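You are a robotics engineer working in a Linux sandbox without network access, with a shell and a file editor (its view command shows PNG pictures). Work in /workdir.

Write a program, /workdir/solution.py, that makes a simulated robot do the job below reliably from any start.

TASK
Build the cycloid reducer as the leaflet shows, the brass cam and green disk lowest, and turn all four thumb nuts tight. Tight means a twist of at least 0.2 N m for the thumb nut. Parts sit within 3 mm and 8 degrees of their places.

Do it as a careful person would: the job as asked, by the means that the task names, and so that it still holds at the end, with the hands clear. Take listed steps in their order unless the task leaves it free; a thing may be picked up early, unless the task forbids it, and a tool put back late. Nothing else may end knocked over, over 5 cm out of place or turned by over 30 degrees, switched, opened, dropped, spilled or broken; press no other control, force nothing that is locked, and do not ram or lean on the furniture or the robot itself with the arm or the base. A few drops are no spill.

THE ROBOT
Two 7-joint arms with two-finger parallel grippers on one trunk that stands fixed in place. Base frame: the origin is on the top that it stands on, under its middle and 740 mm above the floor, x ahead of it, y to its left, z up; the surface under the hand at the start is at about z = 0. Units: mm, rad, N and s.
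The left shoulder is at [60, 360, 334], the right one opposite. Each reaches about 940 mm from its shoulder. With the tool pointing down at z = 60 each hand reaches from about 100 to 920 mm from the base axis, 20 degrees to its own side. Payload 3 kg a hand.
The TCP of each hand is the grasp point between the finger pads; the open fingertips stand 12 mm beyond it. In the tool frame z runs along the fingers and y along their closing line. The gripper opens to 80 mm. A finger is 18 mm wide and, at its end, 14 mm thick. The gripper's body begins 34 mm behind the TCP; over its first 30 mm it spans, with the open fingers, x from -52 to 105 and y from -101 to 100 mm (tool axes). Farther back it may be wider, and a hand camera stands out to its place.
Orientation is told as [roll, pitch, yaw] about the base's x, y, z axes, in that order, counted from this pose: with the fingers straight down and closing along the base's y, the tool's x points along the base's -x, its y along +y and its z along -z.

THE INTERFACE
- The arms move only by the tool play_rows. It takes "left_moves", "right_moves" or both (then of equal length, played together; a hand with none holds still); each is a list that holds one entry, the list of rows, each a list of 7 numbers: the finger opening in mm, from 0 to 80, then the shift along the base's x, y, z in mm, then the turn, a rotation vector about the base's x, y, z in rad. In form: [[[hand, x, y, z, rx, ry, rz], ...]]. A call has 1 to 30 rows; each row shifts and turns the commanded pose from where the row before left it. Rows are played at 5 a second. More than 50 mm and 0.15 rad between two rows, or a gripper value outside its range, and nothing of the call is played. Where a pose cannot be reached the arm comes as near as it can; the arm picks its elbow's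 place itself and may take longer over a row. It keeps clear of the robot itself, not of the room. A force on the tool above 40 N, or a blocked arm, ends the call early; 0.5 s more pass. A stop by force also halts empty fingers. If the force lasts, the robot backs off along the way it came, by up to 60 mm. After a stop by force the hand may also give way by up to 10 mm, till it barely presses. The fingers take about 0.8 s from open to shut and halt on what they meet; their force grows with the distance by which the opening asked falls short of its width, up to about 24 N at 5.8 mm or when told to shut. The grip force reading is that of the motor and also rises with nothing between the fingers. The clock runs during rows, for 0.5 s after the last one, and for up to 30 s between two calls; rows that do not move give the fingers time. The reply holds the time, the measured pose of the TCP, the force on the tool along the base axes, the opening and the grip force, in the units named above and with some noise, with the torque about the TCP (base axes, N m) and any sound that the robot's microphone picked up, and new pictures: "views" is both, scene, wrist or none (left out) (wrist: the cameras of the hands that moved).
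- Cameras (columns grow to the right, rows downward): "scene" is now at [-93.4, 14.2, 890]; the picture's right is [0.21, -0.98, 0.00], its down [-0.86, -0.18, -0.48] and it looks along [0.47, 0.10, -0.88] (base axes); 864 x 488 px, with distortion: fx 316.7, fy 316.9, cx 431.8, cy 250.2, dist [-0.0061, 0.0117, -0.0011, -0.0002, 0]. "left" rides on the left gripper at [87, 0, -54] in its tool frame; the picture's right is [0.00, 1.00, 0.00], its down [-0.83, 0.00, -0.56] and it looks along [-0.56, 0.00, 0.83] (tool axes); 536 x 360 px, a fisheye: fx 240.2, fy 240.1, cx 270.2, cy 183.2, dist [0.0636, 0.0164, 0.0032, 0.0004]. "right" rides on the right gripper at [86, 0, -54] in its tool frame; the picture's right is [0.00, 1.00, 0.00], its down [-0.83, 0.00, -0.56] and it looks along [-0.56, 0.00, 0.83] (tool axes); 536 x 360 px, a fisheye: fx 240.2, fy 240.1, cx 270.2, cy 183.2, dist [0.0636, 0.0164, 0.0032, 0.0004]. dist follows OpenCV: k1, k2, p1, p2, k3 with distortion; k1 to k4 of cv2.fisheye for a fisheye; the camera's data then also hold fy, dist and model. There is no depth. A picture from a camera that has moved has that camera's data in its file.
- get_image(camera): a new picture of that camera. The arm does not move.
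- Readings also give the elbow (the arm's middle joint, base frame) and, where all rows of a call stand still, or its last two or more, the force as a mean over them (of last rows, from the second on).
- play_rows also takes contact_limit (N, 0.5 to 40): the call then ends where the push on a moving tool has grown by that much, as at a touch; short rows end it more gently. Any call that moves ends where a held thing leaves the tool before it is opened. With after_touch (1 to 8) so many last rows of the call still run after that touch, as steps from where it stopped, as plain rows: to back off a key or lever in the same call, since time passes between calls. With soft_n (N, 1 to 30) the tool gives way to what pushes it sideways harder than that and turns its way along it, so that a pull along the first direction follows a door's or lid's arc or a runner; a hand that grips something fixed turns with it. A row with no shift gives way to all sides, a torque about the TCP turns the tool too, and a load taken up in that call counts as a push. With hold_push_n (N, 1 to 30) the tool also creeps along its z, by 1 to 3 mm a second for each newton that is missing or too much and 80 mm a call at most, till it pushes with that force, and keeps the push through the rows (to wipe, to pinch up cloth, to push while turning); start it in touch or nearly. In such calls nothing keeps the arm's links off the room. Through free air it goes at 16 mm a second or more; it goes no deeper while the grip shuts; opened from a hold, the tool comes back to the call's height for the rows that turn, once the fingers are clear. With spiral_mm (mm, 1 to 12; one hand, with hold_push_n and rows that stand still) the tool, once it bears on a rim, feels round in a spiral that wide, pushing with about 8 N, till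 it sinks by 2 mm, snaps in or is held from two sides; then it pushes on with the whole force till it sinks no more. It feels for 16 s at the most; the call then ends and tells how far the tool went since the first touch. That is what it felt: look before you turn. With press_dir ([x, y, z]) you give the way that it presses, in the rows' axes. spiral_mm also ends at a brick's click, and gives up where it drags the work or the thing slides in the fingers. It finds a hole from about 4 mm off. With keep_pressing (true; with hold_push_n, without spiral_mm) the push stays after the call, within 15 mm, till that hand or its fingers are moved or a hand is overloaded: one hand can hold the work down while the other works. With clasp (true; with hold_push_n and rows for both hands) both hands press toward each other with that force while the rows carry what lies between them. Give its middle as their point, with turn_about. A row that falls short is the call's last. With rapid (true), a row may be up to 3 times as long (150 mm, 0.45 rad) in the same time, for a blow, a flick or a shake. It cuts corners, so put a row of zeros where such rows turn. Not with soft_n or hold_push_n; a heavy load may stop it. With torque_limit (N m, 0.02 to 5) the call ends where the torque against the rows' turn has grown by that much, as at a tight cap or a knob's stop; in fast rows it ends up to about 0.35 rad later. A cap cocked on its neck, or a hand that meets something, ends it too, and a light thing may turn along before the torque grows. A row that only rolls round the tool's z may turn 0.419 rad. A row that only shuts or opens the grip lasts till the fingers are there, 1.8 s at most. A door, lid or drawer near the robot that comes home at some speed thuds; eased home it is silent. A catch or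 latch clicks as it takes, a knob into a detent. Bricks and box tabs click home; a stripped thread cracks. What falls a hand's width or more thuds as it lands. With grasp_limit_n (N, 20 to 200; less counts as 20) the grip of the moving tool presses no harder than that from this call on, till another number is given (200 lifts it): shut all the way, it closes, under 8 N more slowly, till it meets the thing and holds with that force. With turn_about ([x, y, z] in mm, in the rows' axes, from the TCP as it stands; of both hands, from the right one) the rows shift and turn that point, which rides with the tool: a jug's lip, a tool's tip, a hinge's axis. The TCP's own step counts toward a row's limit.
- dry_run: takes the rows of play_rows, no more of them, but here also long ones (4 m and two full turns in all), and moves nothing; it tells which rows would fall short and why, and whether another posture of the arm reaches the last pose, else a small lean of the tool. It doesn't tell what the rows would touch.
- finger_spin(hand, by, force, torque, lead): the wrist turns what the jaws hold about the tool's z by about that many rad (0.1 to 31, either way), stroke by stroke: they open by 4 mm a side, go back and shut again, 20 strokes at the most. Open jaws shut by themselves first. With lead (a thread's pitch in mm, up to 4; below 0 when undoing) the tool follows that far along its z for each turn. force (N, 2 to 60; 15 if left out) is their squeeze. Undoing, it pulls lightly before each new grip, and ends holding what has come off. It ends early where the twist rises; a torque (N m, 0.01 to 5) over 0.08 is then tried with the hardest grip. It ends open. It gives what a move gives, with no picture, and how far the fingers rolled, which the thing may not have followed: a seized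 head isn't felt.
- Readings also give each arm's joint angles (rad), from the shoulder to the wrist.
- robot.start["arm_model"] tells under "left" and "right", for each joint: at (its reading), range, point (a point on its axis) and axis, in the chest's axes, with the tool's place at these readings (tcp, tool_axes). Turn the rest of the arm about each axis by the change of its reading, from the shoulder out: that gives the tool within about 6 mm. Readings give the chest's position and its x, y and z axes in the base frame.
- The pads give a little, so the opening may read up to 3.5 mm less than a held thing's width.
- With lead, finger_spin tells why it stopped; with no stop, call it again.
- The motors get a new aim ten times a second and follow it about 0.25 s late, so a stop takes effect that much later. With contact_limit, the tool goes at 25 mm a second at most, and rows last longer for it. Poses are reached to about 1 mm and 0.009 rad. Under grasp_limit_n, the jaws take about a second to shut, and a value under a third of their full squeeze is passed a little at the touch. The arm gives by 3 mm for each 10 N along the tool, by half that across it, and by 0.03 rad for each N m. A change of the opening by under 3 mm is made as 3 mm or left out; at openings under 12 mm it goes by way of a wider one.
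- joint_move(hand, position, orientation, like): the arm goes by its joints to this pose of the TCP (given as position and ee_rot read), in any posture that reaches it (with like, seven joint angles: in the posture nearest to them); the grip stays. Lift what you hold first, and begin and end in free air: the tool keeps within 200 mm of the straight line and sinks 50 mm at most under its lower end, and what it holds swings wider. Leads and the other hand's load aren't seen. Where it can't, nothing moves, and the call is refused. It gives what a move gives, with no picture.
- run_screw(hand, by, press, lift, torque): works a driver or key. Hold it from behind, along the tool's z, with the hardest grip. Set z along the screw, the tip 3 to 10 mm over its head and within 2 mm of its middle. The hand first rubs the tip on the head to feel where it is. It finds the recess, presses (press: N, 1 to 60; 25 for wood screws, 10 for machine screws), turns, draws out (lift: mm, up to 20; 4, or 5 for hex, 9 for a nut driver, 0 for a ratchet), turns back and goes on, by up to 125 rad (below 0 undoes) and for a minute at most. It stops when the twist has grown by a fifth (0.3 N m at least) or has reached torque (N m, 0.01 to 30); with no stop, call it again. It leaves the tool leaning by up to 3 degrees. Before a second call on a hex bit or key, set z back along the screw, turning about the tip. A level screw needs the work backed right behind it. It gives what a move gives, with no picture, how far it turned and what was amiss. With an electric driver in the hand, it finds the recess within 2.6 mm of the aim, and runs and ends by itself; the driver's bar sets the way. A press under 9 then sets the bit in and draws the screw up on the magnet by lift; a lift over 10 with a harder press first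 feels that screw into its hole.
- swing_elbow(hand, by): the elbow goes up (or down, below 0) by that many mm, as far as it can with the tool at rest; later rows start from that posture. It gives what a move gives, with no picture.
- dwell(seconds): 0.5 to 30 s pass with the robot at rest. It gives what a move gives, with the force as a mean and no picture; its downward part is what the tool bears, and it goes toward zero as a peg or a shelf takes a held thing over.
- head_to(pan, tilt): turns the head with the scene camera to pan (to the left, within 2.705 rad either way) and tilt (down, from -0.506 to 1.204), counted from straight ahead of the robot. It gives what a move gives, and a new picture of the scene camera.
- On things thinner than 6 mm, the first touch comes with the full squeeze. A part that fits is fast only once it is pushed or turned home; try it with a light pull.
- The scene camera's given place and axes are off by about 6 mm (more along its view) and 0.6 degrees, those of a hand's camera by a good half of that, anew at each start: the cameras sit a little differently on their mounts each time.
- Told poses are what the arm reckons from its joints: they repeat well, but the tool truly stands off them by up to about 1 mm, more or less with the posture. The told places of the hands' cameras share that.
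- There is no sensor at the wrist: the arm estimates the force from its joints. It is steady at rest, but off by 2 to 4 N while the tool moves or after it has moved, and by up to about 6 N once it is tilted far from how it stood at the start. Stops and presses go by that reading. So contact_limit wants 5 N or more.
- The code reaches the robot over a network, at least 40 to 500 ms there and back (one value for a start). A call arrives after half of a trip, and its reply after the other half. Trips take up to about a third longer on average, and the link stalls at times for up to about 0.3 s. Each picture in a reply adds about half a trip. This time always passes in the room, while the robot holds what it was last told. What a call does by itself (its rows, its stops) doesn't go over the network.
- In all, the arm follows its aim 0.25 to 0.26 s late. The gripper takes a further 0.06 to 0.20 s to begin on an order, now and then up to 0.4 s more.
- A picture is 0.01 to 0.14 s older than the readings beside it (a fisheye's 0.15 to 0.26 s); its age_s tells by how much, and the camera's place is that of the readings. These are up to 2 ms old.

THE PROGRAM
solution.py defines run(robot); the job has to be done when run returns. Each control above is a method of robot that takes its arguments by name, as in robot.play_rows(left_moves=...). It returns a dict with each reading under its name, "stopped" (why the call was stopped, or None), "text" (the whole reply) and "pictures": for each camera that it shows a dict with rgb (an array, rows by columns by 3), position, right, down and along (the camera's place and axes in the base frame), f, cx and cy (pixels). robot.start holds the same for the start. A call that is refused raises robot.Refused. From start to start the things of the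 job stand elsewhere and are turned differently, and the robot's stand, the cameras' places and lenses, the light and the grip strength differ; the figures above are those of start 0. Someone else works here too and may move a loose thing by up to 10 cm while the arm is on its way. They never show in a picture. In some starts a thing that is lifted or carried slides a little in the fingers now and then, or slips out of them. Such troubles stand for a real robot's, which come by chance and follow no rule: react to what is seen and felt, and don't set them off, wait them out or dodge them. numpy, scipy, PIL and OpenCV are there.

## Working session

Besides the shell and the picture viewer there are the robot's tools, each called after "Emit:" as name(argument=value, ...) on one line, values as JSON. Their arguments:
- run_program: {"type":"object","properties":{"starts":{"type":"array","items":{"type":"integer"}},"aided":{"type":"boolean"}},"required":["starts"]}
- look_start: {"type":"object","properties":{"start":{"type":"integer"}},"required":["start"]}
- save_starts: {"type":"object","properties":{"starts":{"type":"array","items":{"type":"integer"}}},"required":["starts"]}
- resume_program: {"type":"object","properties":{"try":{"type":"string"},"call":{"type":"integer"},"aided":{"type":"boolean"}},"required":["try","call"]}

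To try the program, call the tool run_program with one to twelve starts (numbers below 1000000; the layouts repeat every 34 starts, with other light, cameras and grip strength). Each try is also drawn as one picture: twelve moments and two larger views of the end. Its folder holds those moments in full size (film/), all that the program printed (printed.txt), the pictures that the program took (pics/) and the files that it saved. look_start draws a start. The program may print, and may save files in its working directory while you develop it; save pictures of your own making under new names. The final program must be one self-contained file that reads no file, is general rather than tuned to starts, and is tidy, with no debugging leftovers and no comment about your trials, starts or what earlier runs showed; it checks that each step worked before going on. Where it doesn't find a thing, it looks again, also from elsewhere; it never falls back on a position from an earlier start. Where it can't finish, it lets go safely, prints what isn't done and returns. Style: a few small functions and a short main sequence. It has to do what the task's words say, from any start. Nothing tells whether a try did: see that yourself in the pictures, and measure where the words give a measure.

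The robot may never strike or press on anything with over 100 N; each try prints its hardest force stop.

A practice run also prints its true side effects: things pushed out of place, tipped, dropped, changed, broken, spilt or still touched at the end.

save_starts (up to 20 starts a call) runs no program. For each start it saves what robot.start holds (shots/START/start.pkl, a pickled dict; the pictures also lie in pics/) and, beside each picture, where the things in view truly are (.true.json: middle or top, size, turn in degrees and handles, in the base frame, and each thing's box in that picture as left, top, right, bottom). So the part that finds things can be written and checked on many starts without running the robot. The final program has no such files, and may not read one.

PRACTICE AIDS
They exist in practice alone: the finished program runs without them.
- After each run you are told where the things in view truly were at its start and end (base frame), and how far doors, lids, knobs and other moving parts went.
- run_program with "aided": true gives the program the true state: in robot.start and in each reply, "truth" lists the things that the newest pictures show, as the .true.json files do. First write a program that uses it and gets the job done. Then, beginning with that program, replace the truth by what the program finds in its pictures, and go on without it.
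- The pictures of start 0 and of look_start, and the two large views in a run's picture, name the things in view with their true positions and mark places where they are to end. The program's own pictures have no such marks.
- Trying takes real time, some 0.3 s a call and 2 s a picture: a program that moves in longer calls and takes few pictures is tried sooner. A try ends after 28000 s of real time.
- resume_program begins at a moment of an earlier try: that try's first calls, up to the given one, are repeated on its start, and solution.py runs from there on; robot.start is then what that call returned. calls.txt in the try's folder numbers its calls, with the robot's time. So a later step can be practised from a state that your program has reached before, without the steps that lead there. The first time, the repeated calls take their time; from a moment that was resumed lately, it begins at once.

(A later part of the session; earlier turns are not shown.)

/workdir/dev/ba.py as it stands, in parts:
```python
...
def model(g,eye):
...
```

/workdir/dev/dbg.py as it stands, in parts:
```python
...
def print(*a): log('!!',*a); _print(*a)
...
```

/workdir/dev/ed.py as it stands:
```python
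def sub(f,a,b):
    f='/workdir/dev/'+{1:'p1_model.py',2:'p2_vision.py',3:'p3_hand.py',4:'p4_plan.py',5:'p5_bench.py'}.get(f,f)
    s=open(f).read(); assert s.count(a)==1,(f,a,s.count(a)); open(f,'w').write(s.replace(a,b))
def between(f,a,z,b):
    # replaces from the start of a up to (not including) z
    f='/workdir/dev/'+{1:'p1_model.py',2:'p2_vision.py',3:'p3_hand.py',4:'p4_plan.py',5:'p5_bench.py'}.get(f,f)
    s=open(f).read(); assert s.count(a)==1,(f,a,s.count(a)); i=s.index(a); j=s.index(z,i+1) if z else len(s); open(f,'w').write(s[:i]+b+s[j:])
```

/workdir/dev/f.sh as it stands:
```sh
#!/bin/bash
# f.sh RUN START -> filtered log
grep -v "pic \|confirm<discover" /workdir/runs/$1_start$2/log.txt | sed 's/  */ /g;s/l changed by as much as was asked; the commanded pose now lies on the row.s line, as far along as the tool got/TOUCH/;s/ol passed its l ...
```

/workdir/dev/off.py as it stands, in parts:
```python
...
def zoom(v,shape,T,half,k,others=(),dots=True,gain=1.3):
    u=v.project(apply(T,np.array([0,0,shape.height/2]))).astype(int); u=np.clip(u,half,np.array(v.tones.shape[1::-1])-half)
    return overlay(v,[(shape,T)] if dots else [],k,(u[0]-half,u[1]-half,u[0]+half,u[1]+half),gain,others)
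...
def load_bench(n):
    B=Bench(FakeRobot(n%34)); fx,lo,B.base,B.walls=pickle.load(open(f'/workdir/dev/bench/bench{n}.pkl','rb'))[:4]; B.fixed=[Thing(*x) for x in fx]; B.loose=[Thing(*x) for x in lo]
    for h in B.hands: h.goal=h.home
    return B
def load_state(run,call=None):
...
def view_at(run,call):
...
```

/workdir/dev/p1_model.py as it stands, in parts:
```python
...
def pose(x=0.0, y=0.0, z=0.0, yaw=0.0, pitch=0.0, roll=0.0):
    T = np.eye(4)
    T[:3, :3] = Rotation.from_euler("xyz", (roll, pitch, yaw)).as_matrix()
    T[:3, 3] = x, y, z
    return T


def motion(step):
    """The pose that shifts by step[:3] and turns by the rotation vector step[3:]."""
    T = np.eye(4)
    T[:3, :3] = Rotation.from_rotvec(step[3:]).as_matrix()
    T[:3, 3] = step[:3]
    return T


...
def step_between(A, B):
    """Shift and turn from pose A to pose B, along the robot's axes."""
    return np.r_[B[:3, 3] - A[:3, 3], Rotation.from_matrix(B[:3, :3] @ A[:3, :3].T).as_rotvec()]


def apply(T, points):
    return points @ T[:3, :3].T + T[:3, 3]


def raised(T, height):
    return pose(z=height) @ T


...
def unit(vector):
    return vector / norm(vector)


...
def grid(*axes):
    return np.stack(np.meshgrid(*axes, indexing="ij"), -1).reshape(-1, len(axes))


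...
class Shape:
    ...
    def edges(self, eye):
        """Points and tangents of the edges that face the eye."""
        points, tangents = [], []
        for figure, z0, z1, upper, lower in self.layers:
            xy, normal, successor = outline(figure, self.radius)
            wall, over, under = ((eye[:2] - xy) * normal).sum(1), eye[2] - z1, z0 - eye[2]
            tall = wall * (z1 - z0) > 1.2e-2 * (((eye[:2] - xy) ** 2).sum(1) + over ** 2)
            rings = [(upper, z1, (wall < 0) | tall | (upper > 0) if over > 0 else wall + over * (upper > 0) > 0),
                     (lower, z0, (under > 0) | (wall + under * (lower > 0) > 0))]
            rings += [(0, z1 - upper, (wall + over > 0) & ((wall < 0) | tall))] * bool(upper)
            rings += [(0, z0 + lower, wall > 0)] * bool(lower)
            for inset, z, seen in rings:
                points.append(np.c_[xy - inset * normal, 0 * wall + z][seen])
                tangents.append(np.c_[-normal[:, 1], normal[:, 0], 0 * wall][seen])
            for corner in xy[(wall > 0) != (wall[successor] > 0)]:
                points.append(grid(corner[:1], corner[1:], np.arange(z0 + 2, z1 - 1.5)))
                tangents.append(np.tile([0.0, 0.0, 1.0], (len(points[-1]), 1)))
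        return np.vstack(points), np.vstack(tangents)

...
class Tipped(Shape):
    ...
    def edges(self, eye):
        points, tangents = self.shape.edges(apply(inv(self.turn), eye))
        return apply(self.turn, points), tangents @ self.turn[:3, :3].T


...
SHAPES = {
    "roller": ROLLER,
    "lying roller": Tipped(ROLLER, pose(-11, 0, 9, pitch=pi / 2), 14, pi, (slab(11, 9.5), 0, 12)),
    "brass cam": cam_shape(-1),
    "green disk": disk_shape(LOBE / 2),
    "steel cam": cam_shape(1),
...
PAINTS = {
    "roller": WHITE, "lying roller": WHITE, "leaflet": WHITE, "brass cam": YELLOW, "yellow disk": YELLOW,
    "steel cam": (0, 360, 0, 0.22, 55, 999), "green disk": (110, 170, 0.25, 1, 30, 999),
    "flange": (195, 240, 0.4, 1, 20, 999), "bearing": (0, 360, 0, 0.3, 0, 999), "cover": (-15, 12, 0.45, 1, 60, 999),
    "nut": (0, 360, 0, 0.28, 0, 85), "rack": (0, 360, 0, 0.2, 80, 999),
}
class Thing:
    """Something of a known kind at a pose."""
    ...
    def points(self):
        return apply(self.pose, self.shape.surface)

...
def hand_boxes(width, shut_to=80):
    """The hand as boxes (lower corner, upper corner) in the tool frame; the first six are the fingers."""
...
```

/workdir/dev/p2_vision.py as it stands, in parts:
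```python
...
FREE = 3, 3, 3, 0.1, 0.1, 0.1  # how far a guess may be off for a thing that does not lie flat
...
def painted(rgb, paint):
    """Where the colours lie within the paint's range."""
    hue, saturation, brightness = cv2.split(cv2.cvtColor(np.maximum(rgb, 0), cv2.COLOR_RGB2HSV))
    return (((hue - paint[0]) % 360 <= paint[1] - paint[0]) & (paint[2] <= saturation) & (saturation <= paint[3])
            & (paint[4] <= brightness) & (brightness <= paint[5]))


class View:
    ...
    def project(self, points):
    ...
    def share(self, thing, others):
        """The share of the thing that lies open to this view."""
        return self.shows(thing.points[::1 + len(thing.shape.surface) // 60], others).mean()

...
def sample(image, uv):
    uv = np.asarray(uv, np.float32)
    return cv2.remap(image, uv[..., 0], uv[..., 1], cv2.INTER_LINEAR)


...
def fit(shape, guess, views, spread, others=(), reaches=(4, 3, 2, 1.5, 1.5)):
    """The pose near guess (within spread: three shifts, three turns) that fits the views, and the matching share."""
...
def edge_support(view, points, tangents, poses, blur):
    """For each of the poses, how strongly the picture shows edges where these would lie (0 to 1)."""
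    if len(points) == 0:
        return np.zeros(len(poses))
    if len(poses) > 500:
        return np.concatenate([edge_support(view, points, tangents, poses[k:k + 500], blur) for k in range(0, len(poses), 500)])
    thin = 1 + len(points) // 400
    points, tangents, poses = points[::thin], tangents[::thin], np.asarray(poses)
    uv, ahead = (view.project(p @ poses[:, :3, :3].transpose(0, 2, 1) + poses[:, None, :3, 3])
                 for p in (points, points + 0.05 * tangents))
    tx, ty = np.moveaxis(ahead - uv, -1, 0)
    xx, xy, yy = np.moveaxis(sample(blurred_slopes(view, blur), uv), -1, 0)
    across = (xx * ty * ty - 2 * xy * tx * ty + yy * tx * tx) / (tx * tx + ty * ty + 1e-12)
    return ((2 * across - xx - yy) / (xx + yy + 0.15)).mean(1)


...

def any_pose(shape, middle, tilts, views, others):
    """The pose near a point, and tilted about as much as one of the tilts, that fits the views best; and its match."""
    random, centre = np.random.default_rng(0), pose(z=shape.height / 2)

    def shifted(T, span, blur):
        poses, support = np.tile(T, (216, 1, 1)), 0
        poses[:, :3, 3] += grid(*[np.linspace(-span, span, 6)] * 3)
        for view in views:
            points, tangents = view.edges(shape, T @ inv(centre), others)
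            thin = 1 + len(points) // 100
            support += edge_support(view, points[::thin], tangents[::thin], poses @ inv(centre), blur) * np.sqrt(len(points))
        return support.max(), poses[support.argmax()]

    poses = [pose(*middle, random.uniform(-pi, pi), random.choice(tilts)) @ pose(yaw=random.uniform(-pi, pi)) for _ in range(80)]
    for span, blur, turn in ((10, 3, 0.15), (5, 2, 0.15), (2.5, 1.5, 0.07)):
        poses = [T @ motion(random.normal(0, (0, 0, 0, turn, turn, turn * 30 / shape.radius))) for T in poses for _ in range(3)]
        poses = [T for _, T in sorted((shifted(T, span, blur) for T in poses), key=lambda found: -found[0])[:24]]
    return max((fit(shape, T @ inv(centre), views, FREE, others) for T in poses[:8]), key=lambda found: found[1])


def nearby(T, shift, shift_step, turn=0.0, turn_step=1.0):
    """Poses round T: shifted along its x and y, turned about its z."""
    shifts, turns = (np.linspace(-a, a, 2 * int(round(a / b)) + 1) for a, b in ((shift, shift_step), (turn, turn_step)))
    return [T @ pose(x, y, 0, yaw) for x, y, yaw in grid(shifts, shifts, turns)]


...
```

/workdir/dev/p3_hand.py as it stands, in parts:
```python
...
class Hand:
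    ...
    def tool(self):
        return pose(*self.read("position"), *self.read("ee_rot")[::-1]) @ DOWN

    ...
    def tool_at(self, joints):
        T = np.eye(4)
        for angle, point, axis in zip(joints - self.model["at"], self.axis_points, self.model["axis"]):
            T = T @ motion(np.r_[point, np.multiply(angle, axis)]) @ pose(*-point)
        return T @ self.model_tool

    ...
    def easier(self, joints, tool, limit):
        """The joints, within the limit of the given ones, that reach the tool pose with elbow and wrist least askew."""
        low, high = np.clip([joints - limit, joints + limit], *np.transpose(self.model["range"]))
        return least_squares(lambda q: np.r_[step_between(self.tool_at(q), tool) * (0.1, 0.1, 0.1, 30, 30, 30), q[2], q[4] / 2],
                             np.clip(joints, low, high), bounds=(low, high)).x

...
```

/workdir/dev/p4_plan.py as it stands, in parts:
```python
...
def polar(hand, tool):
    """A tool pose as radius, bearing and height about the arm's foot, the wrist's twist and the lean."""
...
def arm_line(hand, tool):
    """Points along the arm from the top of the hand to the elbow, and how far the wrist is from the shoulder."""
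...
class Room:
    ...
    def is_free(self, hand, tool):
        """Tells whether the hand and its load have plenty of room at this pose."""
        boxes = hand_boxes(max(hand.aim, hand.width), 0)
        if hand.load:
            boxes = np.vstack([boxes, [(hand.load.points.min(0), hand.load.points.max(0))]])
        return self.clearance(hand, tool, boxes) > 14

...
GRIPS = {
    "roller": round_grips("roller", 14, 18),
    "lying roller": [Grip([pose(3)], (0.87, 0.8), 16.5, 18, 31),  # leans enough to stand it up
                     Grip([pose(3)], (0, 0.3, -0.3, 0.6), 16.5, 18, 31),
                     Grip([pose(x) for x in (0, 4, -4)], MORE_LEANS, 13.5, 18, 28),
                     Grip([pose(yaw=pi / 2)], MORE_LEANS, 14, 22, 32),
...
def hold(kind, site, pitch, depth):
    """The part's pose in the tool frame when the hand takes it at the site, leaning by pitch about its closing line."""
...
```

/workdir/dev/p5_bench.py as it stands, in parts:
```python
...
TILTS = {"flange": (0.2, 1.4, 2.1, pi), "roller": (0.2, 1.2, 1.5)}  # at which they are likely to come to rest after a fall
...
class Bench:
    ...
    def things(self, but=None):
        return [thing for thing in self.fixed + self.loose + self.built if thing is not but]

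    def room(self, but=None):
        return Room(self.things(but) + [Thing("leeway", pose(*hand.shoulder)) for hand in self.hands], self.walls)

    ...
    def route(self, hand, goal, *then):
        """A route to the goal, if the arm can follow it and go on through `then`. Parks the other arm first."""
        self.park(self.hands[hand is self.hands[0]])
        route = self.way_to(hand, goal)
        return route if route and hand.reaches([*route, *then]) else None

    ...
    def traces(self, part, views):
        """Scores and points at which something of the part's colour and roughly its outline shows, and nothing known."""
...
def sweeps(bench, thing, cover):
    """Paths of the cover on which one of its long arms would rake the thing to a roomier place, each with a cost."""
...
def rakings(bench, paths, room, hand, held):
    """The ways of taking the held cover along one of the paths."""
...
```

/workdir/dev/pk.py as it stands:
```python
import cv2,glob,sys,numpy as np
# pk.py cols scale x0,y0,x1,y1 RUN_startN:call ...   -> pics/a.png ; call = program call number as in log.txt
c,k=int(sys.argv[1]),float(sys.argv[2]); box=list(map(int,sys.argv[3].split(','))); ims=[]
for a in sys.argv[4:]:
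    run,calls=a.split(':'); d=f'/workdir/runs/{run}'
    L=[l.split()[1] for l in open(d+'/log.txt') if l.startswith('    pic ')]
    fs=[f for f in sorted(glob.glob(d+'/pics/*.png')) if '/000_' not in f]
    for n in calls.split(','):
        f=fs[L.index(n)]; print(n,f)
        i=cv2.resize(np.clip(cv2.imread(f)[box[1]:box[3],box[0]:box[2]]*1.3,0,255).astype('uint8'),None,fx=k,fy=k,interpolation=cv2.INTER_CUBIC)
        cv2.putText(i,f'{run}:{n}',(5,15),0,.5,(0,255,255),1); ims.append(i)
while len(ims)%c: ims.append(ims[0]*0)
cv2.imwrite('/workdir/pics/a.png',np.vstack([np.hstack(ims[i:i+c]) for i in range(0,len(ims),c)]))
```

```bash
cd /workdir; dev/f.sh 041 33 | grep -B42 -m1 "> tighten" | cut -c1-200; for d in runs/0{40,41}_start*; do echo $d $(grep -o " el [0-9]*" $d/log.txt | awk '$2>170{printf "%s ",$2}'); done
```

```text
 fit inspect nut 0.79 [ 0.8 0.3 -0.4 0.1 0.4 0.3] at [-2. -0. 14.9]
 fit true_seat BASE 0.86 [-0.5 -0.1 -0.3 -0. 0. -0. ] at [260. -99.2 -0.4]
 feel_to [-0.4 0.1 0.2 0.4 0. 0.1] r [203.5 -43.7 130.9] F [-1.2 2. 1.4] w 24.3 el 46 TOUCH
 best_of check_seat nut [0]/4
 fit check_seat nut 0.84 [ 0. 0. -0.2 0.2 -0.5 0.1] at [202.8 -42.3 115.8]
 > install NUT call 569
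 joint_move right [0.941, -0.325, 0.23, 2.885, 0.18, 0.567, -1.107] None
 joint_move right [1.108, -0.321, 0.038, 2.889, 0.066, 0.564, -1.026] None
 > grasp right nut [ 255.4 -579.5 -0. ] polar [295.1 -48.3 16.3 -44.9 -0. 14.3] call 573
 feel_to [ 1.1 -0.9 -1.5 0.1 0.1 -0.2] r [ 261.2 -585.5 49.1] F [-1.5 -1.2 3.9] w 38.3 el 41 
 fit confirm<close_in nut 0.83 [-0.1 -0.1 -0. 0. -0. 0.4] at [ 255. -579.2 -0. ]
 fit confirm<close_in nut 0.87 [ 0. 0. -0. 0. -0. 0.3] at [ 255. -579.2 -0. ]
 feel_to [ 0.6 -0.3 -1.2 0.2 0. -0.2] r [ 256.4 -580.3 25.1] F [-0.7 -0.2 3. ] w 38.3 el 60 
 feel_to [ 0.5 -0.8 -1.6 0.1 -0. -0. ] r [ 256.3 -580.8 14.7] F [-0.1 0.4 2. ] w 38.3 el 65 
 grip r [ 256.2 -580.8 14.8] F [-0.1 0.4 2.2] w 24.3 el 65 
 fit inspect nut 0.79 [ 0.5 -0.1 -0.9 -0.2 0.8 -0.7] at [-2.4 -0.1 15.6]
 joint_move right [-0.564, 0.14, -0.251, 2.841, 0.094, 0.424, -0.101] None
 joint_move right [-0.768, 0.133, -0.068, 2.848, 0.002, 0.414, -0.03] None
 fit inspect nut 0.93 [ 0.5 0.2 -0.7 -0.2 0.4 0.2] at [-3.1 -0.1 16.1]
 fit true_seat BASE 0.49 [-0.5 0.1 0.6 0. -0.1 0.2] at [260. -99. 0.4]
 feel_to [-0.1 -0.1 0.6 0.1 0. -0.2] r [ 317.4 -155.1 134. ] F [-2. -1.2 2.1] w 24.3 el 36 
 best_of check_seat nut [0]/4
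 fit check_seat nut 0.91 [-0.2 -0.9 -2.1 0.1 -0.3 2.1] at [ 317.4 -156.4 114.9]
 > install NUT call 596
 joint_move right [0.501, -0.26, 0.202, 2.763, 0.01, 0.857, -0.201] None
 joint_move right [0.632, -0.257, 0.065, 2.763, -0.037, 0.857, -0.164] None
 > grasp right nut [ 555.6 -523.3 -0. ] polar [520.1 -18.2 17.3 122.2 -6.4 -27.9] call 600
 feel_to [ 0.7 -0.1 -0.7 -0.2 0.1 -0.2] r [ 545.9 -515.9 48.6] F [-2.3 0.2 2.1] w 38.3 el 140 
 fit confirm<close_in nut 0.86 [ 0.3 0.1 -0. 0. -0. 0.2] at [ 557.4 -523.5 -0. ]
 fit confirm<close_in nut 0.89 [ 0.1 0. -0. 0. -0. -0.2] at [ 557.3 -523.4 -0. ]
 feel_to [-0.1 0.2 -1.5 -0.2 0. -0.2] r [ 555.7 -522.3 25.8] F [-1.9 0.3 2. ] w 38.3 el 131 
 feel_to [-0.2 -0.2 -0.8 -0.2 0. -0.2] r [ 555.6 -522.7 16.5] F [-2.8 -0.2 2.9] w 38.3 el 135 
 grip r [ 555.6 -522.7 16.4] F [-2.8 -0.3 3. ] w 24.8 el 135 
 fit inspect nut 0.86 [-0.1 0.2 -0.6 0.3 -0.5 -0.2] at [-6.5 -0.1 15.9]
 joint_move right [0.265, 0.602, -0.588, 2.541, -0.34, -0.419, -2.41] None
 joint_move right [0.044, 0.543, -0.281, 2.555, 0.099, -0.407, -2.861] None
 joint_move right [-0.094, 0.532, -0.096, 2.541, 0.333, -0.419, -3.1] None
 fit inspect nut 0.83 [ 0.1 0.2 -0.3 -0.1 -0.2 -0.2] at [-6.8 0.1 16. ]
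 fit true_seat BASE 0.79 [ 0.5 -0.7 -1. 0. 0. -0.7] at [261. -99.8 -1.1]
 feel_to [-0.5 -0.6 0.8 0.1 -0.1 0. ] r [ 204.1 -155.2 133.4] F [-2.1 -1.1 3.2] w 24.8 el 293 
 best_of check_seat nut [0]/4
 fit check_seat nut 0.84 [-1.1 -0.4 0.7 0.1 0. 0.1] at [ 202.9 -157.2 116.1]
 > tighten [317.3 -42. 116.4] call 623
runs/040_start14 184
runs/040_start2
runs/040_start20
runs/040_start3
runs/040_start33
runs/040_start34
runs/040_start35
runs/040_start44
runs/040_start7
runs/040_start9
runs/041_start11
runs/041_start12
runs/041_start13 365 364 362 176
runs/041_start16 184
runs/041_start17
runs/041_start2 193 192
runs/041_start20 183 177
runs/041_start33 293 288 171 186
runs/041_start34 258
runs/041_start7 173 178 177
```

```bash
cd /workdir/dev; python3 - <<'E'
from off import *
B=load_bench(33); h=B.hands[1]
print(np.array(h.model['range']),h.model['at'])
for q in ([0,.532,0,2.541,0,-.419,0],[0,.1,0,2.8,0,.4,0],[0,-.3,0,1.84,0,1.637,0],[0,.3,0,2.1,0,0,0]):
    T=h.tool_at(np.array(q)); L,s=arm_line(h,T); f=unit(L[1]-L[-1]); print(q,polar(h,T),s,np.arccos(f@T[:3,2]))
E
cd ..; dev/f.sh 041 13 | grep -B12 -A8 -m1 " el 365" | cut -c1-190; dev/f.sh 041 34 | grep -B6 -A2 " el 258" | cut -c1-250
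```

```text
[[-2.86  2.86]
 [-1.73  1.73]
 [-2.86  2.86]
 [ 0.1   3.04]
 [-2.86  2.86]
 [-0.58  3.12]
 [-3.65  2.08]] [-0.07784, -0.84456, -0.03368, 2.75134, -0.02723, 1.23377, -0.0925]
[0, 0.532, 0, 2.541, 0, -0.419, 0] [514.73  -0.    45.49  -0.79  -0.    -0.49] 370.37007341451795 0.20800165710056429
[0, 0.1, 0, 2.8, 0, 0.4, 0] [339.86  -0.    68.91  -0.79  -0.     0.16] 289.41502074252537 0.6111625490485046
[0, -0.3, 0, 1.84, 0, 1.637, 0] [447.33  -0.   544.73  -0.79  -0.     0.04] 558.0812034317573 1.8477324484859357
[0, 0.3, 0, 2.1, 0, 0, 0] [697.12  -0.   290.99  -0.79  -0.    -0.74] 494.96137231001046 0.2108452310448411
 joint_move left [-1.765, 0.724, 2.274, 1.808, -0.55, 1.81, 0.504] None
 joint_move left [-1.656, 0.812, 2.26, 1.798, -0.628, 1.866, 0.576] None
 > grasp right lying roller [ 152.8 -480.8 0. ] polar [157. -51.3 16.3 -12. -25. 38.4] call 314
 fit confirm<notice lying roller 0.21 [ 1.3 -0. -0. -0. 0. -0.9] at [ 159.1 -478.6 0. ]
!! Trying again: the lying roller is not quite where it was.
 > install ROLLER call 317
 joint_move right [-0.463, 0.075, -0.124, 2.78, -0.204, 1.072, -0.103] None
 joint_move right [-0.461, 0.075, -0.126, 2.78, -0.204, 1.072, -0.103] None
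 joint_move right [-0.012, -0.332, 0.012, 1.836, 0.002, 1.642, 0.0] None
!! Trying again: the roller cannot be reached from here.
 > install ROLLER call 321
 > grasp left cover [ 460. 150.1 0. ] polar [481.5 -22.4 15.1 -82.3 -11.4 8.7] call 323
 feel_to [ 0.5 0. 0.4 0.1 -0.3 0.3] l [ 509.6 176.8 49.6] F [-1. -1.2 0.8] w 25.7 el 365 
 fit confirm<close_in cover 0.96 [ 0. -0.1 0. -0. 0. 0.1] at [ 458.6 147.9 0. ]
 fit confirm<close_in cover 0.98 [ 0. 0. 0. 0. 0.1 -0. ] at [ 458.6 148. 0.1]
 feel_to [ 0.2 0.5 0.1 0.2 -0.4 0.3] l [ 504. 174.3 25.1] F [-0.4 -1. 0.3] w 25.7 el 364 
 feel_to [ 0.5 0.6 2.9 0.2 -0.4 0.3] l [ 504.3 174.4 17.9] F [-1.1 -1.1 3.6] w 25.7 el 362 TOUCH
!! Trying again: the cover was missed.
 > install ROLLER call 334
 joint_move left [-0.803, 0.911, 1.056, 2.248, -0.908, 0.822, -1.712] None
 joint_move left [-0.504, 0.627, 0.775, 2.295, -0.45, 0.618, -2.009] None
 joint_move right [0.459, 0.028, -0.281, 2.496, 0.012, 0.613, -1.742] None
 reaches NO travel [ 101.8 154.6 177. ] fall short: row 14 (row 14: the arm would meet the other arm; short by 18.0 mm and 0.105 rad; no clear posture reaches t r [ 226.4 -178.6 186.9] F [-1
 joint_move right [1.114, -0.047, 0.274, 2.621, 0.086, 0.487, -1.557] None
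 joint_move right [1.157, 0.019, 0.323, 2.59, 0.063, 0.337, -1.789] None
 joint_move right [1.354, -0.077, 0.188, 2.421, 0.042, 0.764, -1.014] None
 joint_move right [1.354, -0.077, 0.188, 2.421, 0.042, 0.764, -1.014] None
 move FAILED <follow r [357.8 -71.8 364.6] F [-0.2 -2.5 2.6] w 0.0 el 258 5 (right hand): the arm was blocked (forearm on something outside); the commanded pose is now the measured one
 joint_move right [-0.014, -0.333, 0.01, 1.84, 0.002, 1.637, -0.002] None
 joint_move left [1.335, -0.18, 0.122, 2.721, 0.042, 0.597, -1.806] None
```

```bash
cd /workdir; grep -n "joint_move" runs/041_start34/calls.txt | awk -F: '$1>575 && $1<640' | cut -c1-200; sed -n 590,612p runs/041_start34/calls.txt | cut -c1-260; grep -n -B12 -A3 "el 258" runs/041_start34/log.txt | cut -c1-150
```

```text
586:586 1099.4 s joint_move
597:597 1120.6 s joint_move
599:599 1125.3 s joint_move
605:605 1137.3 s joint_move
613:613 1152.9 s joint_move
633:633 1193.4 s joint_move
636:636 1199.3 s joint_move
639:639 1203.3 s joint_move
590 1106.0 s dry_run
591 1108.2 s play_rows
592 1110.3 s play_rows
593 1111.8 s play_rows
594 1112.9 s play_rows
595 1115.9 s dry_run
596 1119.2 s play_rows
597 1120.6 s joint_move
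598 1124.0 s play_rows
599 1125.3 s joint_move
600 1127.7 s play_rows
601 1128.9 s play_rows
602 1131.0 s dry_run
603 1133.2 s play_rows
604 1135.7 s play_rows
605 1137.3 s joint_move
606 1138.7 s play_rows
607 1139.9 s play_rows
608 1142.4 s dry_run
609 1144.6 s play_rows
610 1146.8 s play_rows
611 1148.7 s play_rows
612 1149.9 s play_rows
432-    joint_move right [0.459, 0.028, -0.281, 2.496, 0.012, 0.613, -1.742] None
433-    pic 624 right
434-    pic 629 right
435-    pic 634 right
436-    reaches NO travel [ 101.8  154.6  177. ] fall short: row 14 (row 14: the arm would meet the other arm; short by 18.0 mm and 0.105 rad; no clea
437-    joint_move right [1.114, -0.047, 0.274, 2.621, 0.086, 0.487, -1.557] None
438-    pic 641 right
439-    joint_move right [1.157, 0.019, 0.323, 2.59, 0.063, 0.337, -1.789] None
440-    joint_move right [1.354, -0.077, 0.188, 2.421, 0.042, 0.764, -1.014] None
441-    joint_move right [1.354, -0.077, 0.188, 2.421, 0.042, 0.764, -1.014] None
442-    pic 650 right
443-    pic 655 right
444:    move FAILED <follow r [357.8 -71.8 364.6] F [-0.2 -2.5  2.6] w 0.0 el 258 5 (right hand): the arm was blocked (forearm on something outside); 
445-    joint_move right [-0.014, -0.333, 0.01, 1.84, 0.002, 1.637, -0.002] None
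446-    pic 663 left
447-    joint_move left [1.335, -0.18, 0.122, 2.721, 0.042, 0.597, -1.806] None
```

```bash
cd /workdir/dev; cat > t_drift.py <<'E'
from off import *
B,v=view_at('041_start34',655); h=B.hands[1]; h.goal=v.tool; h.load=None; h.aim=0
print(polar(h,v.tool),v.tool[:3,3])
def elbow(q):
    T=np.eye(4)
    for angle,point,axis in list(zip(q-h.model['at'],h.axis_points,h.model['axis']))[:3]:
        T=T@motion(np.r_[point,np.multiply(angle,axis)])@pose(*-point)
    return apply(T,h.axis_points[3])
def ik(q,T,n=6):
    for _ in range(n):
        T0=h.tool_at(q); J=np.array([step_between(T0,h.tool_at(q+d))/1e-4 for d in np.eye(7)*1e-4]).T*np.array([[1e-3]]*3+[[1]]*3)
        e=step_between(T0,T)*np.array([1e-3]*3+[1]*3); q=q+J.T@np.linalg.solve(J@J.T+1e-4*np.eye(6),e)
    return q
q=h.easier(np.array([1.354,-0.077,0.188,2.421,0.042,0.764,-1.014]),v.tool,3); print(q)
h.reading=dict(h.reading,right_gripper_width=0)
R=B.room().route(h,h.home)
for T in R:
    q=ik(q,T); print(T[:3,3],q,elbow(q),round(norm(elbow(q)-arm_line(h,T)[0][-1])),B.room().is_free(h,T),abs(h.easier(q,T,.45)-q).max().round(2))
E
python3 t_drift.py
```

```text
[373.55   1.47 173.77   0.99  -0.04   0.2 ] [ 98.63  11.53 173.77]
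[ 1.48 -0.14  0.    2.66 -0.05  0.82 -1.72]
[135.61  10.32 199.52] [ 1.42 -0.2  -0.04  2.64 -0.05  0.88 -1.6 ] [  65.86 -341.52  660.24] 3 True 0.04
[172.72   5.4  225.27] [ 1.35 -0.25 -0.07  2.61 -0.06  0.95 -1.48] [  66.33 -358.56  660.75] 6 True 0.07
[209.57  -3.27 251.02] [ 1.29 -0.29 -0.1   2.58 -0.07  1.01 -1.36] [  64.95 -373.44  660.5 ] 10 True 0.11
[245.8  -15.68 276.77] [ 1.22 -0.33 -0.13  2.54 -0.08  1.07 -1.23] [  62.11 -386.02  659.77] 14 True 0.14
[281.   -31.8  302.52] [ 1.16 -0.36 -0.16  2.5  -0.09  1.13 -1.11] [  58.24 -396.28  658.79] 18 True 0.17
[314.82 -51.53 328.26] [ 1.09 -0.38 -0.18  2.45 -0.09  1.19 -0.98] [  53.78 -404.3   657.74] 23 True 0.2
[346.87 -74.77 354.01] [ 1.02 -0.4  -0.21  2.4  -0.1   1.24 -0.86] [  49.11 -410.22  656.75] 28 True 0.23
[ 376.78 -101.35  379.76] [ 0.95 -0.41 -0.23  2.34 -0.11  1.29 -0.73] [  44.59 -414.24  655.92] 32 True 0.26
[ 404.22 -131.07  405.51] [ 0.89 -0.42 -0.25  2.28 -0.12  1.35 -0.61] [  40.53 -416.59  655.29] 36 True 0.3
[ 428.84 -163.7   431.26] [ 0.82 -0.42 -0.28  2.22 -0.12  1.4  -0.48] [  37.18 -417.52  654.91] 40 True 0.33
[ 450.35 -198.97  457.01] [ 0.76 -0.42 -0.3   2.15 -0.13  1.45 -0.36] [  34.75 -417.27  654.77] 43 True 0.36
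[ 468.45 -236.57  482.75] [ 0.7  -0.42 -0.32  2.08 -0.13  1.5  -0.23] [  33.43 -416.11  654.87] 46 True 0.4
[ 482.9  -276.19  508.5 ] [ 0.64 -0.41 -0.35  2.01 -0.14  1.55 -0.11] [  33.4  -414.27  655.19] 48 True 0.44
[ 493.48 -317.46  534.25] [ 0.58 -0.39 -0.37  1.92 -0.14  1.6   0.01] [  34.8  -411.99  655.68] 50 True 0.45
[ 500. -360.  560.] [ 0.52 -0.37 -0.4   1.84 -0.14  1.65  0.13] [  37.8  -409.51  656.29] 50 True 0.45
```

```bash
cd /workdir/dev; grep -rn "swing_elbow" old/*/*.py *.py | head -3; cat > t_hunt.py <<'E'
from off import *
CASES=[('041_start34','flange',(492,497),(500,504,508)),('040_start33','flange',(464,467),(464,467,470,473)),('040_start34','green disk',(373,376),(373,376))]
ims=[]
for run,part,far,near in CASES:
    B=view_at(run,far[0])[0]; F=[view_at(run,c)[1] for c in far]; V=[view_at(run,c)[1] for c in near]
    B.loose=[t for t in B.loose if t.part!=part]
    tr=sorted(B.traces(part,F),key=lambda t:-t[0]); print(run,[(round(s,2),p.round()) for s,p in tr[:5]])
    th=Thing(part,pose(*tr[0][1])); V=[v for v in V if v.share(th,B.things())>.5]
    vox=tr[0][1]+grid(*[np.arange(-60,61,3.)]*3); vox=vox[vox[:,2]>0]
    ins=np.mean([sample(np.float32(painted(v.tones**2-8,PAINTS[part])),v.project(vox).reshape(41,-1,2)).ravel() for v in V],0)
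    print('hull',vox[ins>.95].mean(0),(ins>.95).sum()*27)
    for spot in (tr[0][1],vox[ins>.95].mean(0)):
        t=time.time(); T,m=any_pose(SHAPES[part],spot,TILTS.get(part,(0,.25,.5,pi/2)),V,B.things()); print(len(V),m,Thing(part,T).middle,np.arccos(T[2,2]),time.time()-t)
        ims+=[np.hstack([zoom(v,SHAPES[part],T,65,2) for v in (V*2)[:3]])]
cv2.imwrite('/workdir/pics/a.png',np.vstack([np.hstack(ims[i:i+2]) for i in range(0,len(ims),2)]))
E
python3 t_hunt.py
```

```text
x8.py:26:        t=h.reading['t']; h.reading=h.robot.swing_elbow(hand=h.side,by=200)
041_start34 [(np.float32(0.52), array([448.,  27.,  30.]))]
hull [453.61  35.53  25.33] 57429
3 0.4359447004608295 [450.6   25.4   39.92] 0.41498739591217204 9.596220970153809
3 0.4187840290381125 [451.68  25.8   39.74] 0.3939715229069301 10.857351303100586
040_start33 [(np.float32(0.63), array([468.,  24.,  30.])), (np.float32(0.28), array([446.,  40.,  30.]))]
hull [476.2   16.48  45.59] 30348
3 0.5411994149195515 [467.58  19.75  25.53] 3.1328528383825214 11.683511972427368
3 0.4444444444444444 [469.24   9.16  34.6 ] 3.0734014473119924 11.474945306777954
040_start34 [(np.float32(1.28), array([394., 436.,  10.])), (np.float32(0.24), array([420., 434.,  10.])), (np.float32(0.23), array([392., 462.,  10.]))]
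hull [395.13 437.93  23.63] 149769
2 0.7793946449359721 [394.91 436.4   11.62] 0.12848605289261714 7.872567415237427
2 0.7797101449275362 [394.94 436.38  11.54] 0.13819017081127105 7.622986793518066
```

View /workdir/pics/a.png

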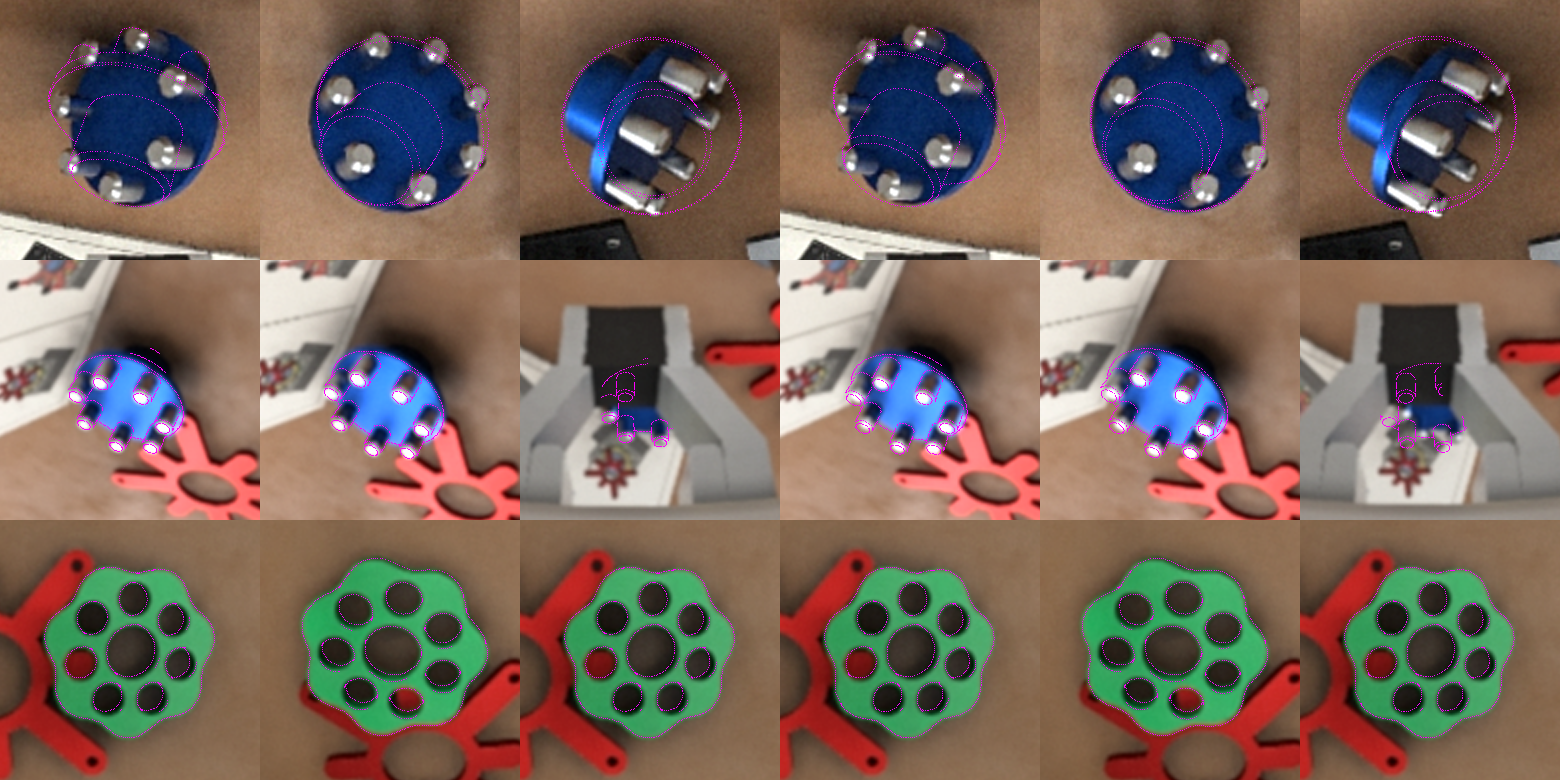

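```bash
cd /workdir/dev; cat > t_h2.py <<'E'
from off import *
run,part,near='041_start34','flange',(500,504,508)
B=view_at(run,near[0])[0]; V=[view_at(run,c)[1] for c in near]; sh=SHAPES[part]; O=B.things()
T,m=any_pose(sh,np.array([451,31,29.]),(2.13,),V,O); print(m,Thing(part,T).middle,np.arccos(T[2,2]),Thing(part,T).points[:,2].min())
W,m=any_pose(sh,np.array([448,27,30.]),TILTS[part],V,O); print(m)
for X in (T,W):
    for blur in (3,2,1.5,.8):
        E=[v.edges(sh,X,O) for v in V]; print(blur,[(round(float(edge_support(v,*e,[X],blur)[0]),2),len(e[0])) for v,e in zip(V,E)])
cv2.imwrite('/workdir/pics/a.png',np.hstack([zoom(v,sh,T,65,4) for v in V]))
E
python3 t_h2.py
```

```text
0.5860849056603774 [450.67  30.84  29.34] 2.1543979747502466 -0.9014425320369099
0.4349670122525919
3 [(0.26, 803), (0.33, 803), (0.27, 941)]
2 [(0.33, 803), (0.42, 803), (0.34, 941)]
1.5 [(0.36, 803), (0.46, 803), (0.38, 941)]
0.8 [(0.37, 803), (0.48, 803), (0.4, 941)]
3 [(0.24, 720), (0.3, 718), (0.22, 684)]
2 [(0.25, 720), (0.33, 718), (0.24, 684)]
1.5 [(0.25, 720), (0.33, 718), (0.25, 684)]
0.8 [(0.24, 720), (0.33, 718), (0.23, 684)]
```

View /workdir/pics/a.png

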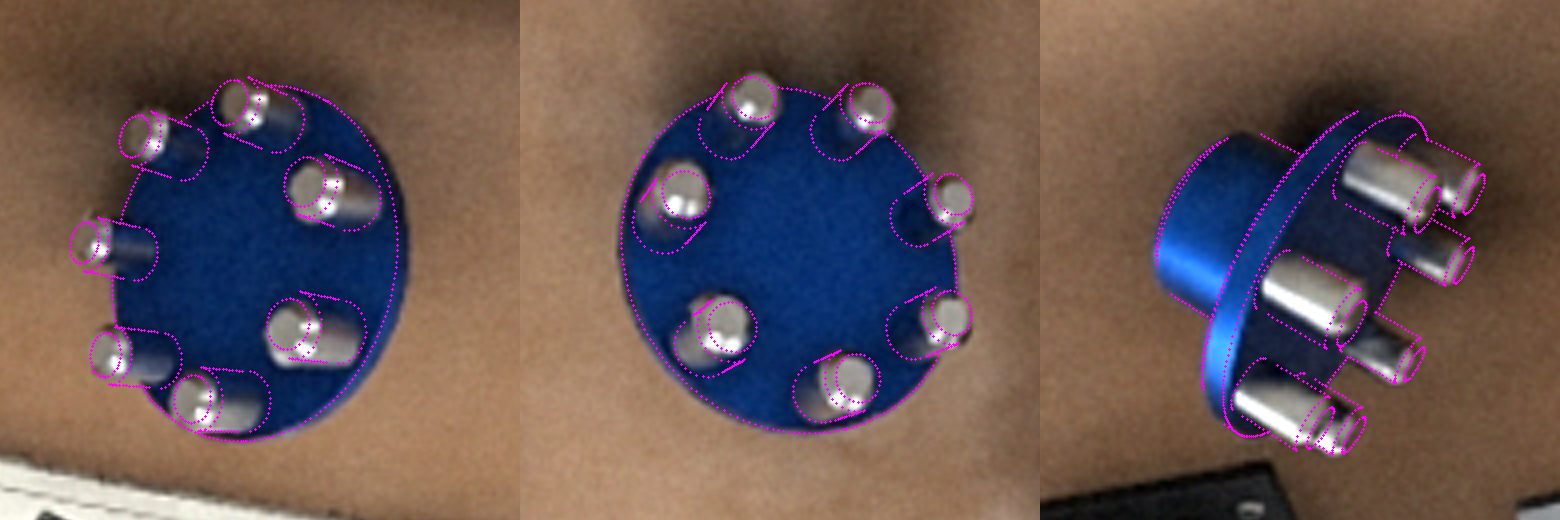

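```bash
cd /workdir/dev; python3 - <<'E'
from ed import *
sub(1,"rings += [(0, z1 - upper, (wall + over > 0) & ((wall < 0) | tall))] * bool(upper)","rings += [(0, z1 - upper, tall | (wall < 0) & (wall + over > 0))] * bool(upper)")
between(2,"def any_pose(","def nearby(",'''def tilted_pose(kind, middle, tilt, views, others):
    """The pose near a point, and tilted about so much, that fits the views best; and how well it does."""
    shape, random = SHAPES[kind], np.random.default_rng(0)
    centre = pose(z=-shape.height / 2)
    masks = [cv2.blur(cv2.dilate(np.float32(painted(view.tones ** 2 - 8, PAINTS[kind])), np.ones((9, 9))), (5, 5)) for view in views]

    def shifted(T, span, blur):
        poses, support = np.tile(T @ centre, (125, 1, 1)), 0
        poses[:, :3, 3] += grid(*[np.linspace(-span, span, 5)] * 3)
        for view, mask in zip(views, masks):
            points, tangents = (part[::1 + len(part) // 100] for part in view.edges(shape, T @ centre, others))
            if len(points):
                support += edge_support(view, points, tangents, poses, blur) + sample(mask, view.project(each(poses, points))).mean(1) / 2
        return np.max(support), poses[np.argmax(support)] @ inv(centre)

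    poses = [pose(*middle, yaw, tilt) @ pose(yaw=random.uniform(-pi, pi)) for yaw in np.linspace(-pi, pi, 36)]
    for span, blur, turn in ((10, 3, 0.08), (5, 2, 0.12), (2.5, 1.5, 0.07)):
        poses = [T @ motion(random.normal(0, (0, 0, 0, turn, turn, turn * 40 / shape.radius))) for T in poses for _ in range(3)]
        poses = [T for _, T in sorted((shifted(T, span, blur) for T in poses), key=lambda found: -found[0])[:12]]
    return max((fit(shape, T @ centre, views, FREE, others) for T in poses[:4]), key=lambda found: found[1])


''')
sub(1,'''def raised(''','''def each(poses, points):
    return points @ poses[:, :3, :3].transpose(0, 2, 1) + poses[:, None, :3, 3]


def raised(''')
sub(2,'''    uv, ahead = (view.project(p @ poses[:, :3, :3].transpose(0, 2, 1) + poses[:, None, :3, 3])
                 for p in (points, points + 0.05 * tangents))
''','''    uv, ahead = (view.project(each(poses, p)) for p in (points, points + 0.05 * tangents))
''')
E
cat > t_hunt.py <<'E'
from off import *
CASES=[('041_start34','flange',(492,497),(500,504,508)),('040_start33','flange',(464,467),(464,467,470,473)),('040_start34','green disk',(373,376),(373,376))]
rng=np.random.default_rng(1)
for run,part,far,near in CASES:
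    B=view_at(run,far[0])[0]; F=[view_at(run,c)[1] for c in far]; V=[view_at(run,c)[1] for c in near]
    B.loose=[t for t in B.loose if t.part!=part]
    tr=sorted(B.traces(part,F),key=lambda t:-t[0]); print(run,[(round(s,2),p.round()) for s,p in tr[:5]])
    th=Thing(part,pose(*tr[0][1])); V=[v for v in V if v.share(th,B.things())>.5]
    for k in range(4):
        spot=tr[0][1]+rng.normal(0,6,3)*(k>0); t=time.time()
        R=[tilted_pose(part,spot,tilt,V,B.things()) for tilt in TILTS.get(part,(0,.25,.5,pi/2))]
        T,m=max(R,key=lambda r:r[1]); print(len(V),spot,[round(float(r[1]),2) for r in R],Thing(part,T).middle,np.arccos(T[2,2]).round(2),round(time.time()-t))
E
python3 t_hunt.py
```

```text
041_start34 [(np.float32(0.52), array([448.,  27.,  30.]))]
3 [448.    27.37  29.75] [0.39, 0.44, 0.61, 0.45] [450.98  30.99  29.23] 2.16 20
3 [440.18  32.81  32.43] [0.39, 0.44, 0.61, 0.41] [450.61  31.55  29.28] 2.13 19
3 [444.78  30.86  31.94] [0.39, 0.43, 0.66, 0.4] [450.69  30.88  29.17] 2.15 19
3 [449.76  27.55  33.03] [0.39, 0.43, 0.58, 0.41] [450.57  31.42  29.13] 2.14 19
040_start33 [(np.float32(0.63), array([468.,  24.,  30.])), (np.float32(0.28), array([446.,  40.,  30.]))]
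3 [468.    24.43  29.75] [0.3, 0.36, 0.39, 0.59] [467.41  19.97  25.46] 3.11 20
3 [471.59  24.67  28.  ] [0.3, 0.36, 0.36, 0.59] [467.4  20.2  25.2] 3.12 19
3 [463.31  22.88  29.8 ] [0.27, 0.33, 0.37, 0.59] [467.41  19.9   25.35] 3.11 19
3 [466.35  32.19  35.79] [0.29, 0.35, 0.37, 0.57] [467.69  20.42  25.04] 3.12 19
040_start34 [(np.float32(1.28), array([394., 436.,  10.])), (np.float32(0.24), array([420., 434.,  10.])), (np.float32(0.23), array([392., 462.,  10.]))]
2 [394.  435.9   9.5] [0.78, 0.76, 0.76, 0.27] [394.94 436.45  11.54] 0.13 12
2 [391.47 437.19  10.8 ] [0.78, 0.76, 0.71, 0.27] [394.98 436.37  11.53] 0.14 13
2 [406.71 429.23   7.23] [0.79, 0.78, 0.78, 0.25] [394.98 436.37  11.45] 0.14 14
2 [406.26 439.78  13.48] [0.78, 0.78, 0.74, 0.26] [394.91 436.41  11.57] 0.13 13
```

```bash
cd /workdir/dev; cat > t_r2.py <<'E'
from off import *
B=load_state('041_start2',246); th=[t for t in B.loose if t.part=='roller'][0]; cv=[t for t in B.loose if t.kind=='cover'][0]
S=sweeps(B,th,cv); h=B.hands[0]; held=hold('cover',pose(51),0,6.5)
for k,held in enumerate([hold('cover',s,0,6.5) for s in GRIPS['cover'][0].sites]):
    W=rakings(B,S,B.room(cv),h,held)
    for w in W[:6]: print(k,round(w.cost,1),w.path[1][:3,3],w.path[2][:3,3],w.path[3][:3,3],polar(h,w.path[2]),w.pose[:3,3])
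    W=[w for w in W if norm(w.path[2][:3,3]-(255,-378,41.6))<8]
    if W:
        w=W[0]; T=pose(*(np.array([274.7,-404,104.3])-w.path[2][:3,3]))@w.path[2]; P=apply(T@held,cv.shape.surface); r=norm(P[:,:2]-(60,-360),axis=1); print('nearest',P[r.argmin()],r.min())
        for b in hand_boxes(17): 
            C=apply(T,grid(*b.T)); print(norm(C[:,:2]-(60,-360),axis=1).min().round(),C[:,2].min().round())
E
python3 t_r2.py; cd ..; python3 dev/pk.py 2 1.5 0,0,536,360 041_start2:$(grep "pic" runs/041_start2/log.txt | awk '$2>262 && $2<305{printf "%s,",$2}' | sed 's/,$//' | cut -d, -f1,2,6,7)
```

```text
0 -22.3 [ 252.48 -403.6    70.75] [ 252.48 -403.6    40.75] [ 266.45 -355.59   40.75] [787.37  -1.32  40.75   1.04   0.17  -0.1 ] [ 231.14 -359.83   20.65]
1 -33.7 [ 255.2  -378.59   70.75] [ 255.2  -378.59   40.75] [ 288.66 -341.44   40.75] [763.83  -1.31  40.75  -0.99   0.11  -0.17] [ 206.75 -383.49   20.65]
1 -21.2 [ 252.48 -403.6    70.75] [ 252.48 -403.6    40.75] [ 266.45 -355.59   40.75] [787.37  -1.32  40.75  -2.1    0.17  -0.1 ] [ 231.14 -359.83   20.65]
nearest [ 158.27 -357.     74.78] 98.31655590546661
212.0 92.0
205.0 88.0
210.0 111.0
201.0 105.0
206.0 118.0
197.0 112.0
185.0 120.0
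151.0 138.0
273.0 158.0
221.0 173.0
128.0 182.0
267 /workdir/runs/041_start2/pics/310_left.png
272 /workdir/runs/041_start2/pics/316_left.png
```

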